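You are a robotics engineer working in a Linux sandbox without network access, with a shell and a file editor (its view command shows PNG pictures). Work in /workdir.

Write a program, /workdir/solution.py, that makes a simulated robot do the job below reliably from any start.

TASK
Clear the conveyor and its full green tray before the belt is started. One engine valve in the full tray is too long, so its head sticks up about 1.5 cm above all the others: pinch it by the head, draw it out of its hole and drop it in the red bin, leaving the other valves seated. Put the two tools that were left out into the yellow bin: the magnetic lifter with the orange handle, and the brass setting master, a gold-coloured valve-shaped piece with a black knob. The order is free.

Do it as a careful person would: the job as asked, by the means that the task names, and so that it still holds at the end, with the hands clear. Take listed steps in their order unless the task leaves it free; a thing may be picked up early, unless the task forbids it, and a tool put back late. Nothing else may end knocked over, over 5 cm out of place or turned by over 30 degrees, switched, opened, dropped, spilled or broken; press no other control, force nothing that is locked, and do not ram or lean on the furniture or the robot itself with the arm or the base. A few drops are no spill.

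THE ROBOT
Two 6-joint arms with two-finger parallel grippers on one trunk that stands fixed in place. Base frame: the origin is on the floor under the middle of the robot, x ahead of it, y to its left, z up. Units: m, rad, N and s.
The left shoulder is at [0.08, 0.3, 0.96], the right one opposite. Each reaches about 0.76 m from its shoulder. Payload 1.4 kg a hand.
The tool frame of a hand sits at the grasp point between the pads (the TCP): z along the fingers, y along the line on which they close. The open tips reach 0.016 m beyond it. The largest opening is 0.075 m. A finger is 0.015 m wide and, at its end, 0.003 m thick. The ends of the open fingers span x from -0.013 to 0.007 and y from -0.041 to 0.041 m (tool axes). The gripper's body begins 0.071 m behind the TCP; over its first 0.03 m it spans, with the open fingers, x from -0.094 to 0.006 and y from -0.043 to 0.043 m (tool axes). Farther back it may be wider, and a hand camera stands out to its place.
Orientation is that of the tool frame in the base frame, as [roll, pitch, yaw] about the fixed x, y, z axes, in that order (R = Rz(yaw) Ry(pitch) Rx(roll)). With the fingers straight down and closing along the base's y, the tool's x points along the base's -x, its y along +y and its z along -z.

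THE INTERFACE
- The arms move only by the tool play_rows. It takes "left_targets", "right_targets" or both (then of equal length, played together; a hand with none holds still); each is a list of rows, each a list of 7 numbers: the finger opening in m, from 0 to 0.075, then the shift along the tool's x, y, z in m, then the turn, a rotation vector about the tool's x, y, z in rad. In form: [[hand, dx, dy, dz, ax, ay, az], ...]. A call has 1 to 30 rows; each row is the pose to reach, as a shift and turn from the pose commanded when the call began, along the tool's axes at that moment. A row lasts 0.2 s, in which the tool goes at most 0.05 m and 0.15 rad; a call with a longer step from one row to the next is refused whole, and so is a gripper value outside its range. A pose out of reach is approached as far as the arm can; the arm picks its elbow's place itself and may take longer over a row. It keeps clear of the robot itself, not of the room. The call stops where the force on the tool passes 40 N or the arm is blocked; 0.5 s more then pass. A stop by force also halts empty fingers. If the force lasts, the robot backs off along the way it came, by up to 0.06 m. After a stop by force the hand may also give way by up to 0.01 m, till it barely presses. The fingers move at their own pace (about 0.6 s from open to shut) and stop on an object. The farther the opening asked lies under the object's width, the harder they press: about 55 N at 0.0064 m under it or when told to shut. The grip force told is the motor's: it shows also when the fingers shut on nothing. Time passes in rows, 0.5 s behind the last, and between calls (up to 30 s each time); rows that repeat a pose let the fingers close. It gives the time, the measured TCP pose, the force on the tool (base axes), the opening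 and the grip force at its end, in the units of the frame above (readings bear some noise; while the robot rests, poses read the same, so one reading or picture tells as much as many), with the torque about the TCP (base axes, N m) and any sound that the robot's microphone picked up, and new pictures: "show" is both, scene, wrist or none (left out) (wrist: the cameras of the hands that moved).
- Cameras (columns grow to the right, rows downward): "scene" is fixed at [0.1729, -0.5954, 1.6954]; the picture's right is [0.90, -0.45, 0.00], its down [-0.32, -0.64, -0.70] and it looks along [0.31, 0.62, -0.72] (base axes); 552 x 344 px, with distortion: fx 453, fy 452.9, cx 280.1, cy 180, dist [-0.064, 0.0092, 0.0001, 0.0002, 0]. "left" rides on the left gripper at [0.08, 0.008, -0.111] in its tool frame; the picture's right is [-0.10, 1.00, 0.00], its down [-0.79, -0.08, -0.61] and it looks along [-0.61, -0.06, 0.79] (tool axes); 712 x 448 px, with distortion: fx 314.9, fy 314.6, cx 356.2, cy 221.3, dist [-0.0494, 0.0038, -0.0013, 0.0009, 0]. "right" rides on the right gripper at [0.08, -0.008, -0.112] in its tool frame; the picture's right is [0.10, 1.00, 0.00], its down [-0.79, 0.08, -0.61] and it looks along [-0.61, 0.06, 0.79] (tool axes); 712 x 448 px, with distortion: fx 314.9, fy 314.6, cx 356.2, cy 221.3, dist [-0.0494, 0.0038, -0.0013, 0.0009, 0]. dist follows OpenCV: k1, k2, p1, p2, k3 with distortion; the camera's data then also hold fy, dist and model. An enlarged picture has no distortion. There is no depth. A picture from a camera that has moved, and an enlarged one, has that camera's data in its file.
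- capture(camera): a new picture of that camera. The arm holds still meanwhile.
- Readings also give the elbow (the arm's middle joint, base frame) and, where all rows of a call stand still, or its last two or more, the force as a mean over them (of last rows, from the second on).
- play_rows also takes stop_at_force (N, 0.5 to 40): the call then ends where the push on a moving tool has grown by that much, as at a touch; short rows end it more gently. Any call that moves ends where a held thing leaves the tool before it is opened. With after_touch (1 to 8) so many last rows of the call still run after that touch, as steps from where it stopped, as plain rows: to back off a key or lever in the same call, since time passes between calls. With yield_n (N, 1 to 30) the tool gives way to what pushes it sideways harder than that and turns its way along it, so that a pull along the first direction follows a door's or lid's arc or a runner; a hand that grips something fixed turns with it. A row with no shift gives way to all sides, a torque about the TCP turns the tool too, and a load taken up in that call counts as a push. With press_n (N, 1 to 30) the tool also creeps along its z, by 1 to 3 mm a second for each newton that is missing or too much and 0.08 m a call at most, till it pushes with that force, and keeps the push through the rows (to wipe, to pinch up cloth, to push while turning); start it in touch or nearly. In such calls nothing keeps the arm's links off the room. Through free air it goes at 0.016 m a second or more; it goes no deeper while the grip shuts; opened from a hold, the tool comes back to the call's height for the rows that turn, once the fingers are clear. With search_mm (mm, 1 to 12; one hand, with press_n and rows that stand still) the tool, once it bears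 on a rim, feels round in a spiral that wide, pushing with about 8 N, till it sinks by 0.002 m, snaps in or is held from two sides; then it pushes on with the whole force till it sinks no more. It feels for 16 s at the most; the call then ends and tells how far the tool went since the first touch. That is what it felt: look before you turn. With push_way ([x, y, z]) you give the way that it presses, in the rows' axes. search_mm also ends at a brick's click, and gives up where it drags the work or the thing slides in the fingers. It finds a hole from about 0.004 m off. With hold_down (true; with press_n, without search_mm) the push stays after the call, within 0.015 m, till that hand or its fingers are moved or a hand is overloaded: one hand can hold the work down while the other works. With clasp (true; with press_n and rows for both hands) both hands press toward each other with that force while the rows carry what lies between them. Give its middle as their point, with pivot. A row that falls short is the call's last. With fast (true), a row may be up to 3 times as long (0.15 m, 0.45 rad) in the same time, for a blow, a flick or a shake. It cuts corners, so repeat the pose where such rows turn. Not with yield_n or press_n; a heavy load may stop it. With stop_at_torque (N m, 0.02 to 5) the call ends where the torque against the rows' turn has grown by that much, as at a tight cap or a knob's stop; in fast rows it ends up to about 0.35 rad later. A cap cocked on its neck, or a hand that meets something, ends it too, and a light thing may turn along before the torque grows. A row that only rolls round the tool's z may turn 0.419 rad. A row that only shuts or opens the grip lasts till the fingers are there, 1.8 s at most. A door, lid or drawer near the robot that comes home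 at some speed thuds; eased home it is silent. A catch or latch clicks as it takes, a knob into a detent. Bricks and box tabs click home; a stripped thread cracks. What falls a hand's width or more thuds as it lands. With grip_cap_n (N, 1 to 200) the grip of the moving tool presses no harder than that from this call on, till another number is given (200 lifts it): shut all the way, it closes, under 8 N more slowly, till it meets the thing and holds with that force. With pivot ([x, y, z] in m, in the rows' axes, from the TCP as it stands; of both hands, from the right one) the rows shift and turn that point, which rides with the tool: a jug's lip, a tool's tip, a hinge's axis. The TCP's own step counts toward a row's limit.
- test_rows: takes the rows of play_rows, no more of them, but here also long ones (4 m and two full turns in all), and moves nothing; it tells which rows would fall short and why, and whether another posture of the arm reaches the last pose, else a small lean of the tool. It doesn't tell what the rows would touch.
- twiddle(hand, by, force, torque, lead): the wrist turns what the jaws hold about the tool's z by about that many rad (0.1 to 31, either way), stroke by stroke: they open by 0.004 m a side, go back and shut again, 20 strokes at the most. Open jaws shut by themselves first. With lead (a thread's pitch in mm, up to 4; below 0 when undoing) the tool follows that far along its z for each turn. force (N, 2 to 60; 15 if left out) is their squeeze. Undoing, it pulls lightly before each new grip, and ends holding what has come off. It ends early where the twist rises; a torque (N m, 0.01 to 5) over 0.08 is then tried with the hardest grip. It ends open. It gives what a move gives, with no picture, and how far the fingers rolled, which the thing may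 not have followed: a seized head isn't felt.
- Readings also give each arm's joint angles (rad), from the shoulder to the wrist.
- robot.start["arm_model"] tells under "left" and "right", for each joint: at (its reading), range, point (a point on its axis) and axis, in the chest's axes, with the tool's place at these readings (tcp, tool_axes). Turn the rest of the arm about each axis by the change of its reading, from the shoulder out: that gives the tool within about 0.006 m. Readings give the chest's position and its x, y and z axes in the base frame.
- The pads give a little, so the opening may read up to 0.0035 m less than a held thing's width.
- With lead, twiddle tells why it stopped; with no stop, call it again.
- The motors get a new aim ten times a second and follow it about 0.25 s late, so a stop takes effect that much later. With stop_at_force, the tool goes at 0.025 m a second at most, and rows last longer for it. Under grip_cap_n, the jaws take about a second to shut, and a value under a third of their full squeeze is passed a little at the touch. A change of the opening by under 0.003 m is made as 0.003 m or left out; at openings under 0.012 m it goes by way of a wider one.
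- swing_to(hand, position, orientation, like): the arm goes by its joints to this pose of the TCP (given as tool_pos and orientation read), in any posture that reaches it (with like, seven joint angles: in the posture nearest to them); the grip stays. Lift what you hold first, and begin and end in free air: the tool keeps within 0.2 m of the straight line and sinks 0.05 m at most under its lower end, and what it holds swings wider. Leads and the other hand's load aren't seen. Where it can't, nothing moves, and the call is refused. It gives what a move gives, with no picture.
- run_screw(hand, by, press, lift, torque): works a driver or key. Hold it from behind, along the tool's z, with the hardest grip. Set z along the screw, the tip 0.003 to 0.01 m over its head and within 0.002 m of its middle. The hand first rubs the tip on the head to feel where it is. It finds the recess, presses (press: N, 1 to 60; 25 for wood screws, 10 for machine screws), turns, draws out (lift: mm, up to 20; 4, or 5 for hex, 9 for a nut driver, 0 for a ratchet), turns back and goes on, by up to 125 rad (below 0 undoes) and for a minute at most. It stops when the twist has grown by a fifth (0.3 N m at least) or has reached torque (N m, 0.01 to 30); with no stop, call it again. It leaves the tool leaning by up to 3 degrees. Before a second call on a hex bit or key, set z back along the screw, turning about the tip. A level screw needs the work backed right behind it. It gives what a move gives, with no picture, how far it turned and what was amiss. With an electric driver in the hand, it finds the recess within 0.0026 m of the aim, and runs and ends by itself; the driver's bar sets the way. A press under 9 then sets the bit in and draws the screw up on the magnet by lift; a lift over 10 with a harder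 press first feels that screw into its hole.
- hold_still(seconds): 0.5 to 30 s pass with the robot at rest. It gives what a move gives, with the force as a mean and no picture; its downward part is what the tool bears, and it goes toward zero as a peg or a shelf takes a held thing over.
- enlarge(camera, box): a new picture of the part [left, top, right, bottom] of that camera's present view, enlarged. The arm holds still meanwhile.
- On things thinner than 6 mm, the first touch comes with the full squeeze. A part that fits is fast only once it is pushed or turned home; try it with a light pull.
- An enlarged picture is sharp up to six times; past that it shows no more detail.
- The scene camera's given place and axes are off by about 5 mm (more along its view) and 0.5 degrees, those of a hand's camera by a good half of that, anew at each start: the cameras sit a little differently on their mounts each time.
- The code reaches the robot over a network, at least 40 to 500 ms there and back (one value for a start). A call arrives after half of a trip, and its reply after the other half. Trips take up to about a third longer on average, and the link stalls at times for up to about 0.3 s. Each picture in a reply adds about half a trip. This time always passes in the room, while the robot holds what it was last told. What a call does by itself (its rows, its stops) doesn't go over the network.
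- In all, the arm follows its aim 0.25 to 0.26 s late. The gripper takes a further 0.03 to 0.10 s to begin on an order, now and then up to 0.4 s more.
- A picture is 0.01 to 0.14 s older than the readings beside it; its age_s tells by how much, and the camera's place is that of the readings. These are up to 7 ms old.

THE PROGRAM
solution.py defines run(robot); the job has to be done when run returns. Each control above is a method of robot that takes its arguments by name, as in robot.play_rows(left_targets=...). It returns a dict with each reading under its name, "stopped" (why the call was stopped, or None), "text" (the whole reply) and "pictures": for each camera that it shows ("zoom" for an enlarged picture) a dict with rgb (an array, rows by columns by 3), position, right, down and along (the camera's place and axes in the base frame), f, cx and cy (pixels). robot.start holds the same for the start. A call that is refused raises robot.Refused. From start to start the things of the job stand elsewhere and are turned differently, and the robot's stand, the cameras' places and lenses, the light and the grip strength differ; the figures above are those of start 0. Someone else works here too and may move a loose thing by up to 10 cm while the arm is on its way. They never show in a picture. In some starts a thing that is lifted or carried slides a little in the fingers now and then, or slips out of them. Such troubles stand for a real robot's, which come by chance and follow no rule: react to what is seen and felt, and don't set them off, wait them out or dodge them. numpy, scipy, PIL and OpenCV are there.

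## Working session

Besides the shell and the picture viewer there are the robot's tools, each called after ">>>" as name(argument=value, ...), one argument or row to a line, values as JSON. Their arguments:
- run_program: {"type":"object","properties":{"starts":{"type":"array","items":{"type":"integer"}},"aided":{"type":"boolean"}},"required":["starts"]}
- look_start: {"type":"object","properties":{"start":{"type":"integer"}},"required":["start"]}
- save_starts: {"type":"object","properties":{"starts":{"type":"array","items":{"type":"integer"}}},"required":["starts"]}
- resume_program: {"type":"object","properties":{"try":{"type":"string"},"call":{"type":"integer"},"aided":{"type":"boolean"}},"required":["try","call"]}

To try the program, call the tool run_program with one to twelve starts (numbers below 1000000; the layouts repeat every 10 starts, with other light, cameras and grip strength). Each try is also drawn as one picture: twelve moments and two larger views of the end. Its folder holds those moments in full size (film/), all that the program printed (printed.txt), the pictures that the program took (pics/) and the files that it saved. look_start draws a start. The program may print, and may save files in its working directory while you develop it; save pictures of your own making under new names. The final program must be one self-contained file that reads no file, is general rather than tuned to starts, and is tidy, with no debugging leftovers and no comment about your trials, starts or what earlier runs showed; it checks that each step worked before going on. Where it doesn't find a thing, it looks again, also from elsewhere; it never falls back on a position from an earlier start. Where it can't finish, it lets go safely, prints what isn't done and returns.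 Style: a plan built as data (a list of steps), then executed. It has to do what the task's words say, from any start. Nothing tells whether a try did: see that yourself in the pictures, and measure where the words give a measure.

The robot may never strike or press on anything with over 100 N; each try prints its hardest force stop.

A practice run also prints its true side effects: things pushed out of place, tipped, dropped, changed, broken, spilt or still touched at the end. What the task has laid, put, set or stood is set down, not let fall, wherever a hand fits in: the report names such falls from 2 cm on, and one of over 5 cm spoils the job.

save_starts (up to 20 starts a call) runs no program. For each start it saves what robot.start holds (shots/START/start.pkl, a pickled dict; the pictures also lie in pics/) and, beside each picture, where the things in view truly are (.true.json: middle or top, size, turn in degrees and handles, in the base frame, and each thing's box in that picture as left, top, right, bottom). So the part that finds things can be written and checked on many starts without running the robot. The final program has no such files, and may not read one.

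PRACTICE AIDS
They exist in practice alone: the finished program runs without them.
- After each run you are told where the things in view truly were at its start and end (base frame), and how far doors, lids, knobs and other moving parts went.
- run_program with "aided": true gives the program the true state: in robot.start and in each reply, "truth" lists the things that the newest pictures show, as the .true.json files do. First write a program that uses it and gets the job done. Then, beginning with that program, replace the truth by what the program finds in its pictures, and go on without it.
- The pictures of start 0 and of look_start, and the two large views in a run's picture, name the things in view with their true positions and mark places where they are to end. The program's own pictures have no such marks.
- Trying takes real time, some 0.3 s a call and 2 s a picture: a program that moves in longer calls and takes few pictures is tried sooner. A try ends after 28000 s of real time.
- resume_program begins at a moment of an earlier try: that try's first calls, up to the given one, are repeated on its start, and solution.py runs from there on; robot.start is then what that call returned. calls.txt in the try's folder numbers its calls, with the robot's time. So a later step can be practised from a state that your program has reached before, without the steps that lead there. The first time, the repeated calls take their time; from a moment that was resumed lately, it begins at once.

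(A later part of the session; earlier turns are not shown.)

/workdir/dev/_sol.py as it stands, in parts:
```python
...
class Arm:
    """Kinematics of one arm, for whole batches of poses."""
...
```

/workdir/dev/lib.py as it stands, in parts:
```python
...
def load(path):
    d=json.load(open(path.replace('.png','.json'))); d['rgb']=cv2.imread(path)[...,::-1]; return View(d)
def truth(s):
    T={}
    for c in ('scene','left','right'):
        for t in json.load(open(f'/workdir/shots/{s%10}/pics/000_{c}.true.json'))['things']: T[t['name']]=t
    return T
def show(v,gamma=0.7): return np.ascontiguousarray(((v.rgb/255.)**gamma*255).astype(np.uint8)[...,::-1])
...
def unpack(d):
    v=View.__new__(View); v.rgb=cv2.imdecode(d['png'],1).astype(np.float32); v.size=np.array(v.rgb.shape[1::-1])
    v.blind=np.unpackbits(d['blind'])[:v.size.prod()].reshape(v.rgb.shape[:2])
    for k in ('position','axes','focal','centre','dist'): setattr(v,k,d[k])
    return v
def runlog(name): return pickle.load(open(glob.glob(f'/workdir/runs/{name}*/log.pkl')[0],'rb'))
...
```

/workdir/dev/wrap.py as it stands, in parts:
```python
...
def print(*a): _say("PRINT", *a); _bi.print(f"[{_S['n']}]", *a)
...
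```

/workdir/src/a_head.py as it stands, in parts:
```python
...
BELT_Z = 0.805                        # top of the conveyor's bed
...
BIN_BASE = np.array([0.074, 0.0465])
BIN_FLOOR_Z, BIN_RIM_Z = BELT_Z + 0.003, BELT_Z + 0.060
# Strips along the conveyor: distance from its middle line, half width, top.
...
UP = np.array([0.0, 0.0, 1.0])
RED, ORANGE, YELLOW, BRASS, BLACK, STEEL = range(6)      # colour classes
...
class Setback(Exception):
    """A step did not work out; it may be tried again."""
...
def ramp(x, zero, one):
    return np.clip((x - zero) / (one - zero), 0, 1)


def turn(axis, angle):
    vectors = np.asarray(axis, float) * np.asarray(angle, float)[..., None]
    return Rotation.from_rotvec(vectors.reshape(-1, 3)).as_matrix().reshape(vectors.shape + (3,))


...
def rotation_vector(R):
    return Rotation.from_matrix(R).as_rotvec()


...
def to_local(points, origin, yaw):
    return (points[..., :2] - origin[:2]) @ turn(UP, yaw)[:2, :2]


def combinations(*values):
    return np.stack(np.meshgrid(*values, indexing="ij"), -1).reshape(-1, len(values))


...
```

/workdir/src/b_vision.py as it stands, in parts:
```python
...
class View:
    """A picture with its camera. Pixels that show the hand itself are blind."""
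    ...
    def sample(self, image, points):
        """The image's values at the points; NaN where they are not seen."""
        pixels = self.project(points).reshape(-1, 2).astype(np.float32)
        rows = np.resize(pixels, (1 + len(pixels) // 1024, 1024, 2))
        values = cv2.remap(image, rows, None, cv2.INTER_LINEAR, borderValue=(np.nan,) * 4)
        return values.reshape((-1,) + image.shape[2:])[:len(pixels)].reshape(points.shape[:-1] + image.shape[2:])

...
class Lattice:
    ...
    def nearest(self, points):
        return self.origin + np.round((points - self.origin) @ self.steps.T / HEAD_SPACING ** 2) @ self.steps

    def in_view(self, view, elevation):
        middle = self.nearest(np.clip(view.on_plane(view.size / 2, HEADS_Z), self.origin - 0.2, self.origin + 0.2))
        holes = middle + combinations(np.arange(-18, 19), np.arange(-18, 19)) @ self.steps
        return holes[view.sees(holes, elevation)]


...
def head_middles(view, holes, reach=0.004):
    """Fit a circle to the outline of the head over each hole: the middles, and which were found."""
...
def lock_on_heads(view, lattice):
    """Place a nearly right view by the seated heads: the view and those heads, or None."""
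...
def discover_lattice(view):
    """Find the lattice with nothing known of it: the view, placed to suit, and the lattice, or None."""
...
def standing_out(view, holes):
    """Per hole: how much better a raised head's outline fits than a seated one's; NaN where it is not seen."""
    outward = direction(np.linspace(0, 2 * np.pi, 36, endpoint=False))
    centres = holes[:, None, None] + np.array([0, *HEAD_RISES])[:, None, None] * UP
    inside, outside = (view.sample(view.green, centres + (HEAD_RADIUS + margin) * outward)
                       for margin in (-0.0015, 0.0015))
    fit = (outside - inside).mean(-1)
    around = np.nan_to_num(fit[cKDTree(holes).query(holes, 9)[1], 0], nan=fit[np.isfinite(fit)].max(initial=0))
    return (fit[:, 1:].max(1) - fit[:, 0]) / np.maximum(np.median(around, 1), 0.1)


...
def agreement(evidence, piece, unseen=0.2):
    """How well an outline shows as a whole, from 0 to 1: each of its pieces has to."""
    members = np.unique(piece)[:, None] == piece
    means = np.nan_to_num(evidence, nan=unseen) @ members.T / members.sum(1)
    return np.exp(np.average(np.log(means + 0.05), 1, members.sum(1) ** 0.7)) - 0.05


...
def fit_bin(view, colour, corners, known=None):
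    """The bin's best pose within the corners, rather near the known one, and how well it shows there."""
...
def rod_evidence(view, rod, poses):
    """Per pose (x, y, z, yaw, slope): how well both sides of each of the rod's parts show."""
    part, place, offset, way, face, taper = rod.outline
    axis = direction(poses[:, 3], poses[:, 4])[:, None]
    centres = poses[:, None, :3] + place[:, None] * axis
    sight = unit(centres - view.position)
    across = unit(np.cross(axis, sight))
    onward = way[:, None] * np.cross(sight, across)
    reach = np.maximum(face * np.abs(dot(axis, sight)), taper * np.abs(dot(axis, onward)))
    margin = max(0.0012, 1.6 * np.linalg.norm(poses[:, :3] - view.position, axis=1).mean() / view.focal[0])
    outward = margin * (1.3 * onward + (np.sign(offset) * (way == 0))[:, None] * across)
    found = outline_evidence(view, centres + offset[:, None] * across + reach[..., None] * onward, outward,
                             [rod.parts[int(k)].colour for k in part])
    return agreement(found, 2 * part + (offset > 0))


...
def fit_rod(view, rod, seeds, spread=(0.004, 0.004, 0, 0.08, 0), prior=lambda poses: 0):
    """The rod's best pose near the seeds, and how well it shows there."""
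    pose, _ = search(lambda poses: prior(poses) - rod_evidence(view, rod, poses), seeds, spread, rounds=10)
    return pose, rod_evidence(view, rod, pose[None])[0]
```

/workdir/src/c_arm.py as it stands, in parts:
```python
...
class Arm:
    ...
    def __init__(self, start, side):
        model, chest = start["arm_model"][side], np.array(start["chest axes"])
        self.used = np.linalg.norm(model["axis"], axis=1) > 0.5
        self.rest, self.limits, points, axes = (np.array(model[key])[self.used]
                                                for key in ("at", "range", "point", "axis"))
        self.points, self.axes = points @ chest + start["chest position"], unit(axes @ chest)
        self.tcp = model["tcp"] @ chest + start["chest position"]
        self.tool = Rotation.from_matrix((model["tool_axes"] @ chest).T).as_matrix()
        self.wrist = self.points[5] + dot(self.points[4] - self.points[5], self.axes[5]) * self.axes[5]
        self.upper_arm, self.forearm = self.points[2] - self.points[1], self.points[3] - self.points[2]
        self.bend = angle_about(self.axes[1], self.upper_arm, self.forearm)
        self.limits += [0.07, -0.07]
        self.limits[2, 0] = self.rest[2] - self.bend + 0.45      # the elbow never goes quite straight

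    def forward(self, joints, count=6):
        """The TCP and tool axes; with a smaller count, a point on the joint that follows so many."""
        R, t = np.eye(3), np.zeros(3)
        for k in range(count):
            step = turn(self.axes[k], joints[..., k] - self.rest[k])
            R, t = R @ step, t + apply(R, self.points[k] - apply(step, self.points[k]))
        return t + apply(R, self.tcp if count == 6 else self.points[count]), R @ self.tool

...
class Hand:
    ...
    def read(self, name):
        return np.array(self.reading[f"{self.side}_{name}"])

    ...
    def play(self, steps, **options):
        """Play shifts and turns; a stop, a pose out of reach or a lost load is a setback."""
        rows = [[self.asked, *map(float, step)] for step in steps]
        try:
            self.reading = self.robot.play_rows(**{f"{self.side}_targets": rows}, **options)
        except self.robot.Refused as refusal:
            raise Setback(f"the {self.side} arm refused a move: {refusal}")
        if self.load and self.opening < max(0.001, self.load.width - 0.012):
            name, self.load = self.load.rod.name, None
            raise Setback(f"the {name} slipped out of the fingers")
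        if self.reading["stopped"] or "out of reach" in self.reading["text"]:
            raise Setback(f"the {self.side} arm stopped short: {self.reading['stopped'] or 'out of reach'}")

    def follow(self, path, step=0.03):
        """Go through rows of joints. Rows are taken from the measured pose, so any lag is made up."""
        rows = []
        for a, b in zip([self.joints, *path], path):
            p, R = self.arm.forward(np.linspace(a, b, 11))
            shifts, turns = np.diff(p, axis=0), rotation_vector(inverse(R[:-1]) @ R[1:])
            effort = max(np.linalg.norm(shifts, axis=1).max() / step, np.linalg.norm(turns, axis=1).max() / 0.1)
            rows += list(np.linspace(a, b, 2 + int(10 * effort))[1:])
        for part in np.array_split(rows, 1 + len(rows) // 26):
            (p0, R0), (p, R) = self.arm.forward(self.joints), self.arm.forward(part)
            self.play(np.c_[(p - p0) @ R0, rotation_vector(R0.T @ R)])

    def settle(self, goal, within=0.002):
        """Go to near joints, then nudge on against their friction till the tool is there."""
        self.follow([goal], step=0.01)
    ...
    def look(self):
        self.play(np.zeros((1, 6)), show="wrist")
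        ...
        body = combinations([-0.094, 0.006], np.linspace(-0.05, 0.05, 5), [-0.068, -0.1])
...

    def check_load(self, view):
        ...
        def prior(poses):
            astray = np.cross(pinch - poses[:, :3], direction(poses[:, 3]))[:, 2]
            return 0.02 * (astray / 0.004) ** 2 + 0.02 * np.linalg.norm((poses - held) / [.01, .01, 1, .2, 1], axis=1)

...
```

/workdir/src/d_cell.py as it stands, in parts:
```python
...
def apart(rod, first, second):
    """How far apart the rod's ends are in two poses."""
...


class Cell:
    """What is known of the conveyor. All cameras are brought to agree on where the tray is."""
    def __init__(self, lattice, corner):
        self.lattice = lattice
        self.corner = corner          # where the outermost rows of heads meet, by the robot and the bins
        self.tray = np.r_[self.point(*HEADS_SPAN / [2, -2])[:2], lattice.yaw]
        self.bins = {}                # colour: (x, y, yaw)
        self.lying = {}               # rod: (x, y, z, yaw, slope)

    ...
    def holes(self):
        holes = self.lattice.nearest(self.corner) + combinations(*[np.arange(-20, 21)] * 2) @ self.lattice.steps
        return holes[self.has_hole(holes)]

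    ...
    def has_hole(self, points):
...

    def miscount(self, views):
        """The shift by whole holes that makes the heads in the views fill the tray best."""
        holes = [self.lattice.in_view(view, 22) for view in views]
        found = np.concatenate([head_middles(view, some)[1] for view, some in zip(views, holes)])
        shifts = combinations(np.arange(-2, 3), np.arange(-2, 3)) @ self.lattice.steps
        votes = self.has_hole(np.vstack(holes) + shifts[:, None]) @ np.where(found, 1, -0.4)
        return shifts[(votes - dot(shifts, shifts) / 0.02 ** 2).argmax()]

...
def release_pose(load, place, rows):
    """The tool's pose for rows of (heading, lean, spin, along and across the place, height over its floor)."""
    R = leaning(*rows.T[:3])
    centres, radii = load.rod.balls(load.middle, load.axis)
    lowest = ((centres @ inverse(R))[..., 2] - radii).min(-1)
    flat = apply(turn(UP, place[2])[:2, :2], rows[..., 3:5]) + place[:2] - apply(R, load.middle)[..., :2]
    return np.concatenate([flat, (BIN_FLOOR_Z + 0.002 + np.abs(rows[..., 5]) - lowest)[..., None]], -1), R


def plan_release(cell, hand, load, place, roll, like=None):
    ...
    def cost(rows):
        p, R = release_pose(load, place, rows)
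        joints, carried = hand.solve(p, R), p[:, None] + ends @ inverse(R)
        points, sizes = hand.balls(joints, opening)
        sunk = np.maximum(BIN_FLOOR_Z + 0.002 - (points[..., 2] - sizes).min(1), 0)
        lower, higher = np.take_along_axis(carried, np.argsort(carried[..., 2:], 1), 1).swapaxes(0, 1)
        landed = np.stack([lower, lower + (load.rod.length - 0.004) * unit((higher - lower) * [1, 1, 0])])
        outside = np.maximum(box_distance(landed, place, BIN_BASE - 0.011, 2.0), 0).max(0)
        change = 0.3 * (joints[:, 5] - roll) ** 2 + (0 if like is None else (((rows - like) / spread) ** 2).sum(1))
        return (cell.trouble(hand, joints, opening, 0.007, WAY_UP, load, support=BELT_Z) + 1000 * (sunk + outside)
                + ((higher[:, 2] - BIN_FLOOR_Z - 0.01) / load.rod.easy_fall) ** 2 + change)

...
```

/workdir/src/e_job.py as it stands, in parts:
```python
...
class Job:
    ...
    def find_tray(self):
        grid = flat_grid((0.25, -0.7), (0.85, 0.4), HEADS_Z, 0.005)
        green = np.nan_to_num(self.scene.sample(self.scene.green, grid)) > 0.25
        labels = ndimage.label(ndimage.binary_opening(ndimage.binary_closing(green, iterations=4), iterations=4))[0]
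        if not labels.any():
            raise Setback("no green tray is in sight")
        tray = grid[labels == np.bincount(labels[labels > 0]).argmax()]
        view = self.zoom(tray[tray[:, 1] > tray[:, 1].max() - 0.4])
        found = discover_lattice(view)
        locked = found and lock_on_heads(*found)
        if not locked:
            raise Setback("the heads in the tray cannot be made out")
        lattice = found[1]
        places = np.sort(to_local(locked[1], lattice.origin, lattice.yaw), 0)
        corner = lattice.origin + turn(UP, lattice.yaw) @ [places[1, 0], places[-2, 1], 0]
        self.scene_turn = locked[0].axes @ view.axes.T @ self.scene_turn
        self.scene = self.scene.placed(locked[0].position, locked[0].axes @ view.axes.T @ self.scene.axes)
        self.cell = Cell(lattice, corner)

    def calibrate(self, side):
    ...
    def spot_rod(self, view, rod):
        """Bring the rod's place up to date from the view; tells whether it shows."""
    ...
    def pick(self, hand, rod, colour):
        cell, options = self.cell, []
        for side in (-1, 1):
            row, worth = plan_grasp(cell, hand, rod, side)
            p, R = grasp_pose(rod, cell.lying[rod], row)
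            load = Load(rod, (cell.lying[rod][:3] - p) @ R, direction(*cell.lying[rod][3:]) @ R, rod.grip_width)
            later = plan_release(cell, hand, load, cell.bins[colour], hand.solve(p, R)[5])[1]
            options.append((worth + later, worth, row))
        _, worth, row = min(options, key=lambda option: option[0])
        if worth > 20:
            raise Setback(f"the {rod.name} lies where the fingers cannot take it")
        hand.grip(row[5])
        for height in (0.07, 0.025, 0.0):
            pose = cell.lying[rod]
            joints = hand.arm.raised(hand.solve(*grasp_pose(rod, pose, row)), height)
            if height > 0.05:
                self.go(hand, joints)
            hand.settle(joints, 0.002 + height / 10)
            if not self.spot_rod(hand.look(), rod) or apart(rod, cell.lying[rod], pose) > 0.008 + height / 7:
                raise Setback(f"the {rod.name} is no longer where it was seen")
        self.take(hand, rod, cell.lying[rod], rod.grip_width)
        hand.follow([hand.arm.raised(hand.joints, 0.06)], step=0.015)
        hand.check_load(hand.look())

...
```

View /tmp/m.png

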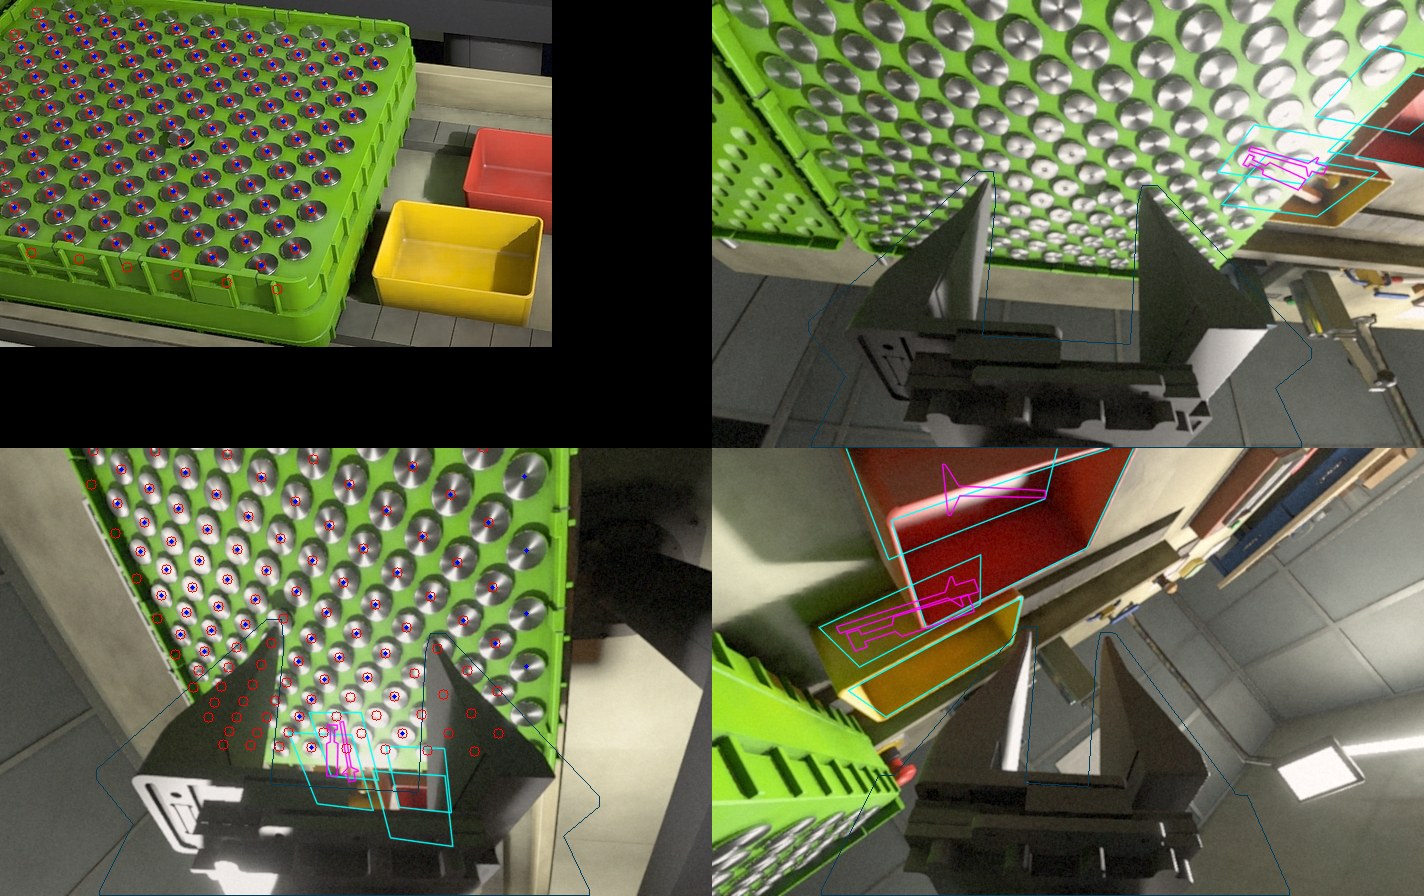

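```bash
cd /workdir/dev; python3 - <<'E'
from lib import *
for r,ns in (('010_start3',(116,117,120,122)),('010_start2',(140,180))):
    L=runlog(r)
    for n,w,h,k,o in L['calls']:
        if n in ns: print(r,n,[l for l in o['text'].split('\n') if not l.startswith(('left_','right_','clock','chest'))], o['stopped'])
st=pickle.load(open('../shots/3/start.pkl','rb')); a=Arm(st,'right'); print(st['arm_model']['right']['range'],a.limits,a.rest)
for s in range(20):
    st=pickle.load(open(f'../shots/{s}/start.pkl','rb')); print(s,st['left_joint angles'][4],st['right_joint angles'][4],end=' | ')
E
```

```text
010_start3 116 ['right hand out of reach, approached as far as the arm can: row 1 (row 1: joint 4 at its end (1 is at the shoulder); short by 0.006 m and 0.105 rad)', "right joints allow a turn about the tool's z of: [2.094, -2.094]"] None
010_start3 117 ['right hand out of reach, approached as far as the arm can: row 2 (row 2: joint 4 at its end (1 is at the shoulder); short by 0.01 m and 0.017 rad)', "right joints allow a turn about the tool's z of: [2.094, -2.094]"] None
010_start3 120 ['right hand out of reach, approached as far as the arm can: row 4 (row 4: joint 4 at its end (1 is at the shoulder); short by 0.009 m and 0.017 rad)', "right joints allow a turn about the tool's z of: [2.269, -1.92]"] None
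010_start3 122 ['right hand out of reach, approached as far as the arm can: row 4 (row 4: joint 4 at its end (1 is at the shoulder); short by 0.012 m and 0.017 rad)', "right joints allow a turn about the tool's z of: [2.618, -1.571]"] None
010_start2 140 ["right hand out of reach, approached as far as the arm can: row 1 (row 1: the arm can't take that pose from this posture; short by 0.0 m and 0.07 rad)", "right joints allow a turn about the tool's z of: [2.094, -2.094]"] None
010_start2 180 ["right hand out of reach, approached as far as the arm can: row 1 (row 1: the arm can't take that pose from this posture; short by 0.0 m and 0.087 rad)", "right joints allow a turn about the tool's z of: [1.571, -2.443]"] None
[[-2.58309, 3.01942], [-1.53589, 2.05949], [0.0, 0.0], [0.03491, 3.05433], [-1.53589, 1.53589], [0.03491, 3.10669], [-2.05949, 2.05949]] [[-2.513  2.949]
 [-1.466  1.989]
 [ 0.69   2.984]
 [-1.466  1.466]
 [ 0.105  3.037]
 [-1.989  1.989]] [-0.63   0.022  1.582  1.467  1.57  -0.631]
0 1.525 1.529 | 1 1.529 1.527 | 2 1.529 1.517 | 3 1.515 1.468 | 4 1.527 1.532 | 5 1.531 1.527 | 6 1.529 1.527 | 7 1.529 1.529 | 8 1.529 1.531 | 9 1.531 1.531 | 10 1.525 1.529 | 11 1.529 1.527 | 12 1.529 1.517 | 13 1.515 1.468 | 14 1.527 1.531 | 15 1.531 1.527 | 16 1.529 1.527 | 17 1.529 1.529 | 18 1.529 1.531 | 19 1.531 1.531 | 
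```

```bash
cd /workdir; python3 - <<'E'
def sub(p,*pairs):
    s=open(p).read()
    for a,b in pairs:
        assert a in s,(p,a)
        s=s.replace(a,b)
    open(p,'w').write(s)
sub('src/a_head.py',("BELT_Z + 0.003, BELT_Z + 0.060","BELT_Z + 0.004, BELT_Z + 0.060"))
sub('src/c_arm.py',
("        self.limits += [0.07, -0.07]\n","        self.limits += np.outer([0.07, 0.07, 0.07, 0.19, 0.19, 0.12], [1, -1])   # the wrist's readings err most\n"),
('''"""Play shifts and turns; a stop, a pose out of reach or a lost load is a setback."""''','''"""Play shifts and turns; a stop or a lost load is a setback."""'''),
('''        if self.reading["stopped"] or "out of reach" in self.reading["text"]:
            raise Setback(f"the {self.side} arm stopped short: {self.reading['stopped'] or 'out of reach'}")
''','''        if self.reading["stopped"]:
            raise Setback(self.reading["stopped"])
'''),
('''            self.play(np.c_[(p - p0) @ R0, rotation_vector(R0.T @ R)])
''','''            self.play(np.c_[(p - p0) @ R0, rotation_vector(R0.T @ R)])
            if np.linalg.norm(self.arm.forward(self.joints)[0] - p[-1]) > 0.04:
                raise Setback(f"the {self.side} arm fell short of its aim")
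'''),
("0.02 * np.linalg.norm((poses - held) / [.01, .01, 1, .2, 1], axis=1)","0.03 * np.linalg.norm((poses - held) / [.01, .01, 1, .15, 1], axis=1)"))
sub('src/b_vision.py',
("(fit[:, 1:].max(1) - fit[:, 0]) /","(fit[:, 1:].max(1) - np.maximum(fit[:, 0], 0)) /"),
('''    margin = max(0.0012, 1.6 * np.linalg.norm(poses[:, :3] - view.position, axis=1).mean() / view.focal[0])
    outward = margin * (1.3 * onward + (np.sign(offset) * (way == 0))[:, None] * across)
''','''    margin = np.maximum(0.0012, 1.6 * np.linalg.norm(poses[:, :3] - view.position, axis=1) / view.focal[0])
    outward = margin[:, None, None] * (1.3 * onward + (np.sign(offset) * (way == 0))[:, None] * across)
'''),
("    return agreement(found, 2 * part + (offset > 0))","    return agreement(found, 4 * part + np.where(way, 2 + (way > 0), offset > 0)) * ramp(margin, 0.0034, 0.0026)"),
("how well both sides of each of the rod's parts show.","how well the rod's parts show, each by its sides and ends."))
sub('src/d_cell.py',
('''        holes = [self.lattice.in_view(view, 22) for view in views]
        found = np.concatenate([head_middles(view, some)[1] for view, some in zip(views, holes)])
        shifts = combinations(np.arange(-2, 3), np.arange(-2, 3)) @ self.lattice.steps
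        votes = self.has_hole(np.vstack(holes) + shifts[:, None]) @ np.where(found, 1, -0.4)
''','''        shifts, votes = combinations(np.arange(-3, 4), np.arange(-3, 4)) @ self.lattice.steps, 0
        for view in views:
            holes = self.lattice.in_view(view, 20)
            filled = head_middles(view, holes)[1] - 1.0 * (view.sample(view.green, holes) > 0.25) - 0.1
            votes = votes + self.has_hole(holes + shifts[:, None]) @ filled
'''),
("        self.corner = corner          # where the outermost rows of heads meet, by the robot and the bins","        self.corner = corner          # the tray's outermost hole, by the robot and the bins"),
("""(BIN_FLOOR_Z + 0.002 + np.abs(rows[..., 5]) - lowest)""","""(BIN_FLOOR_Z + 0.003 + np.abs(rows[..., 5]) - lowest)"""),
("sunk = np.maximum(BIN_FLOOR_Z + 0.002 - (points","sunk = np.maximum(BIN_FLOOR_Z + 0.005 - (points"),
("(higher[:, 2] - BIN_FLOOR_Z - 0.01)","(higher[:, 2] - BIN_FLOOR_Z - 0.012)"),
("holes = self.lattice.nearest(self.corner) +","holes = self.corner +"))
sub('src/e_job.py',
("        corner = lattice.origin + turn(UP, lattice.yaw) @ [places[1, 0], places[-2, 1], 0]\n","        corner = lattice.nearest(lattice.origin + turn(UP, lattice.yaw) @ [places[1, 0], places[-2, 1], 0])\n"),
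("        self.cell = Cell(lattice, corner)\n","        self.cell = Cell(lattice, corner - Cell(lattice, corner).miscount([locked[0]]))\n"),
("            options.append((worth + later, worth, row))","            options.append((worth + later - side, worth, row))"),
('''            if not self.spot_rod(hand.look(), rod) or apart(rod, cell.lying[rod], pose) > 0.008 + height / 7:
                raise Setback(f"the {rod.name} is no longer where it was seen")
''','''            new, fit = fit_rod(hand.look(), rod, pose, (0.008, 0.008, 0, 0.08, 0))
            if fit < 0.28 or apart(rod, new, pose) > 0.008 + height / 7:
                raise Setback(f"the {rod.name} is no longer where it was seen")
            cell.lying[rod] = new
'''))
E
cd dev; cat > t20.py <<'E'
from lib import *
import glob
# tray corner from every logged scene zoom
for f in sorted(glob.glob('../runs/0[01]*/log.pkl')):
    L=pickle.load(open(f,'rb'))
    if 'views' not in L or not L['views'] or L['views'][0].get('where')!='find_tray': continue
    d=L['views'][0]; v=unpack(d['view']); found=discover_lattice(v); lk=lock_on_heads(*found); lat=found[1]
    places=np.sort(to_local(lk[1],lat.origin,lat.yaw),0); c=lat.nearest(lat.origin+turn(UP,lat.yaw)@[places[1,0],places[-2,1],0])
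    m=Cell(lat,c).miscount([lk[0]]); print(f[8:18],m,Cell(lat,c-m).tray,np.array(d['truth']['long engine valve']['centre'][:2])-[0.035,0.059])
for s in range(20):
    st=pickle.load(open(f'../shots/{s}/start.pkl','rb')); v=View(st['pictures']['scene']); found=discover_lattice(v); lk=found and lock_on_heads(*found)
    if not lk: print(s,'none'); continue
    lat=found[1]; places=np.sort(to_local(lk[1],lat.origin,lat.yaw),0); c=lat.nearest(lat.origin+turn(UP,lat.yaw)@[places[1,0],places[-2,1],0])
    m=Cell(lat,c).miscount([lk[0]]); print(s,len(lk[1]),m[:2],((Cell(lat,c-m).tray[:2]-np.array(truth(s)['long engine valve']['centre'][:2])+[0.035,0.059])*1000).round(), 'bin',((fit_bin(lk[0],RED,np.array([[0.35,-0.1],[0.75,0.6]]))[0][:2]-truth(s)['reject bin']['centre'][:2])*1000).round())
E
python3 t20.py
```

```text
008_start8 [0. 0. 0.] [ 0.534 -0.337  0.005] [ 0.547 -0.347]
009_start8 [0. 0. 0.] [ 0.534 -0.337  0.004] [ 0.547 -0.347]
010_start0 [0. 0. 0.] [ 0.536 -0.356 -0.002] [ 0.547 -0.347]
010_start2 [0. 0. 0.] [ 0.548 -0.306  0.012] [ 0.547 -0.297]
010_start3 [0. 0. 0.] [ 0.545 -0.248  0.001] [ 0.547 -0.247]
0 83 [0. 0.] [-11.  -8.] bin [-12. -12.]
1 74 [0. 0.] [-2. -3.] bin [-0. -5.]
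2 none
3 80 [0. 0.] [-3. -1.] bin [-7. -1.]
4 none
5 76 [0. 0.] [11. -0.] bin [12. -5.]
6 98 [-0.023  0.023] [52. 13.] bin [ 3. 13.]
7 none
8 101 [0.047 0.   ] [-14.  10.] bin [-18.   8.]
9 64 [0. 0.] [-3.  0.] bin [-7.  1.]
10 74 [0. 0.] [10.  1.] bin [ 7. -3.]
11 none
12 108 [0.023 0.023] [-0. -2.] bin [-2. -2.]
13 72 [0. 0.] [ 3. -8.] bin [ -4. -13.]
14 104 [ 0.047 -0.   ] [-16.  -3.] bin [-15.  -2.]
15 73 [0. 0.] [-5. -6.] bin [-6. -9.]
16 29 [0. 0.] [121. -22.] bin [-1. -1.]
17 none
18 57 [ 0.047 -0.   ] [13. 14.] bin [12. 14.]
19 76 [ 0.024 -0.023] [ -7. -13.] bin [-15. -16.]
```

```bash
cd /workdir; ls; ls dev src; wc -l src/*.py; cat dev/mk.sh; cat dev/wrap.py
```

```text
dev
pics
runs
shots
solution.py
src
start0
dev:
_sol.py
base.py
base2.py
c.py
cal.pkl
kin.py
lib.py
mk.sh
mont.py
t1.py
t10.py
t11.py
t12.py
t13.py
t14.py
t15.py
t16.py
t17.py
t18.py
t19.py
t2.py
t20.py
t3.py
t4.py
t5.py
t6.py
t7.py
t8.py
t9.py
v.py
vis.py
wrap.py

src:
a_head.py
b_vision.py
c_arm.py
d_cell.py
e_job.py
  197 src/a_head.py
  334 src/b_vision.py
  198 src/c_arm.py
  228 src/d_cell.py
  291 src/e_job.py
 1248 total
#!/bin/bash
cd /workdir
if [ "$1" = final ]; then cat src/*.py > solution.py; else cat src/*.py dev/wrap.py > solution.py; fi
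python3 -m py_compile solution.py && rm -rf __pycache__ && wc -l solution.py


# ======== DEV WRAPPER (not part of the final program) ========
import pickle as _pk, time as _tm, traceback as _tb, sys as _sys, builtins as _bi
_F = open("dbg.txt", "w"); _LOG = {"views": [], "calls": [], "truth": []}; _S = {"job": None, "n": 0, "t": 0, "T": {}}
np.set_printoptions(precision=4, suppress=True, linewidth=220)
def _say(*a): _bi.print(f"[{_S['n']:3d} {_S['t']:6.1f}]", *a, file=_F, flush=True)
def print(*a): _say("PRINT", *a); _bi.print(f"[{_S['n']}]", *a)
def _stack(): return ">".join(f.name for f in _tb.extract_stack() if f.name in vars(Job) and f.name != "__init__")
def _pack(v):
    return dict(png=cv2.imencode(".png", v.rgb.astype(np.uint8))[1], blind=np.packbits(v.blind > 0), position=v.position, axes=v.axes, focal=v.focal, centre=v.centre, dist=v.dist)
class _Rob:
    def __init__(s, r): s.r, s.start, s.Refused = r, r.start, r.Refused; s.see(r.start)
    def see(s, o):
        _S["t"] = o.get("clock", _S["t"])
        for t in o.get("truth") or []:
            if t["name"] != "engine valve":
                old = _S["T"].get(t["name"]); _S["T"][t["name"]] = t
                if old is None or np.abs(np.subtract(old["centre"], t["centre"])).max() > 0.0015: _say("  truth", t["name"], t["centre"], t["yaw"], t["tilt"])
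    def __getattr__(s, name):
        def call(**k):
            o = getattr(s.r, name)(**k); _S["n"] += 1; s.see(o)
            if o.get("stopped"): _say("STOPPED", o["stopped"])
            if name == "play_rows":
                h = "left" if "left_targets" in k else "right"
                _LOG["calls"].append((_S["n"], _stack(), h, k, {a: b for a, b in o.items() if a not in ("pictures", "truth")}))
            return o
        return call
def _state(): 
    c = _S["job"].cell
    return None if c is None else dict(origin=c.lattice.origin, yaw=c.lattice.yaw, corner=c.corner, bins=dict(c.bins), lying={r.name: p for r, p in c.lying.items()})
def _wrap(owner, name, after):
    f = owner[name] if isinstance(owner, dict) else getattr(owner, name)
    def g(*a, **k):
        n = _S["n"]; o = f(*a, **k); after(o, a, k, _S["n"] - n); return o
    g.__name__ = name
    if isinstance(owner, dict): owner[name] = g
    else: setattr(owner, name, g)
def _view(o, a, k, n):
    d = dict(view=_pack(o), n=_S["n"], where=_stack(), truth=dict(_S["T"]), cell=_state())
    if isinstance(a[0], Hand):
        h = a[0]; d.update(side=h.side, pose=h.pose(), opening=h.opening, joints=h.joints, camera=(h.camera.position, h.camera.axes), load=h.load and (h.load.rod.name, h.load.middle, h.load.axis))
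    _LOG["views"].append(d); _say("view", len(_LOG["views"]) - 1, d["where"], d.get("pose", [""])[0], d.get("opening", ""))
def _settled(o, a, k, n):
    p, R = a[0].pose(); P, Q = a[0].pose(a[1]); _say("settle", n, "calls err", ((p - P) * 1000).round(1), np.degrees(np.linalg.norm(rotation_vector(R.T @ Q))).round(1), "F", a[0].read("contact_force"))
_G = globals()
_wrap(Hand, "look", _view); _wrap(Job, "zoom", _view); _wrap(Hand, "settle", _settled)
_wrap(Hand, "grip", lambda o, a, k, n: _say("grip", round(a[1], 4), "->", a[0].opening, a[0].read("grasp_force")))
_wrap(Hand, "fit_offsets", lambda o, a, k, n: _say("offsets", np.degrees(a[0].offsets).round(2), (a[0].shift * 1000).round(1), "misfit", round(o, 2)))
_wrap(Cell, "miscount", lambda o, a, k, n: _say("miscount", o))
_wrap(Cell, "__init__", lambda o, a, k, n: _say("cell", a[0].tray))
_wrap(_G, "camera_offset", lambda o, a, k, n: _say("camera_offset", (o * 1000).round(1)))
_wrap(_G, "fit_rod", lambda o, a, k, n: o[1] > 0.25 and _say("fit_rod", a[1].name[:6], o[0], *np.round(o[1:], 2)))
_wrap(_G, "fit_bin", lambda o, a, k, n: _say("fit_bin", a[1], o[0], *np.round(o[1:], 2)))
_wrap(_G, "lock_on_heads", lambda o, a, k, n: _say("lock", o and (len(o[1]), ((o[0].position - a[0].position) * 1000).round(1), np.degrees(rotation_vector(o[0].axes @ a[0].axes.T)).round(2))))
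_wrap(_G, "standing_out", lambda o, a, k, n: _say("holes", *[f"{a[1][i, :2].round(3)}{o[i]:.2f}" for i in np.argsort(-np.nan_to_num(o, nan=-9))[:3]]))
_wrap(_G, "plan_grasp", lambda o, a, k, n: _say("plan_grasp", a[1].side, o[0], round(o[1], 2)))
_wrap(_G, "plan_release", lambda o, a, k, n: _say("plan_release", o[0], "axis", (leaning(*o[0][:3]) @ a[2].axis).round(2), round(o[1], 2)))
_wrap(Hand, "check_load", lambda o, a, k, n: _say("load", a[0].load.middle, a[0].load.axis, "world", a[0].pose()[0] + a[0].pose()[1] @ a[0].load.middle))
_wrap(Job, "__init__", lambda o, a, k, n: _S.update(job=a[0]))
_run = run
def run(robot):
    try: _run(_Rob(robot))
    except Exception: _say(_tb.format_exc()); _bi.print("CRASH", _tb.format_exc()[-600:])
    _pk.dump(_LOG, open("log.pkl", "wb"))
```

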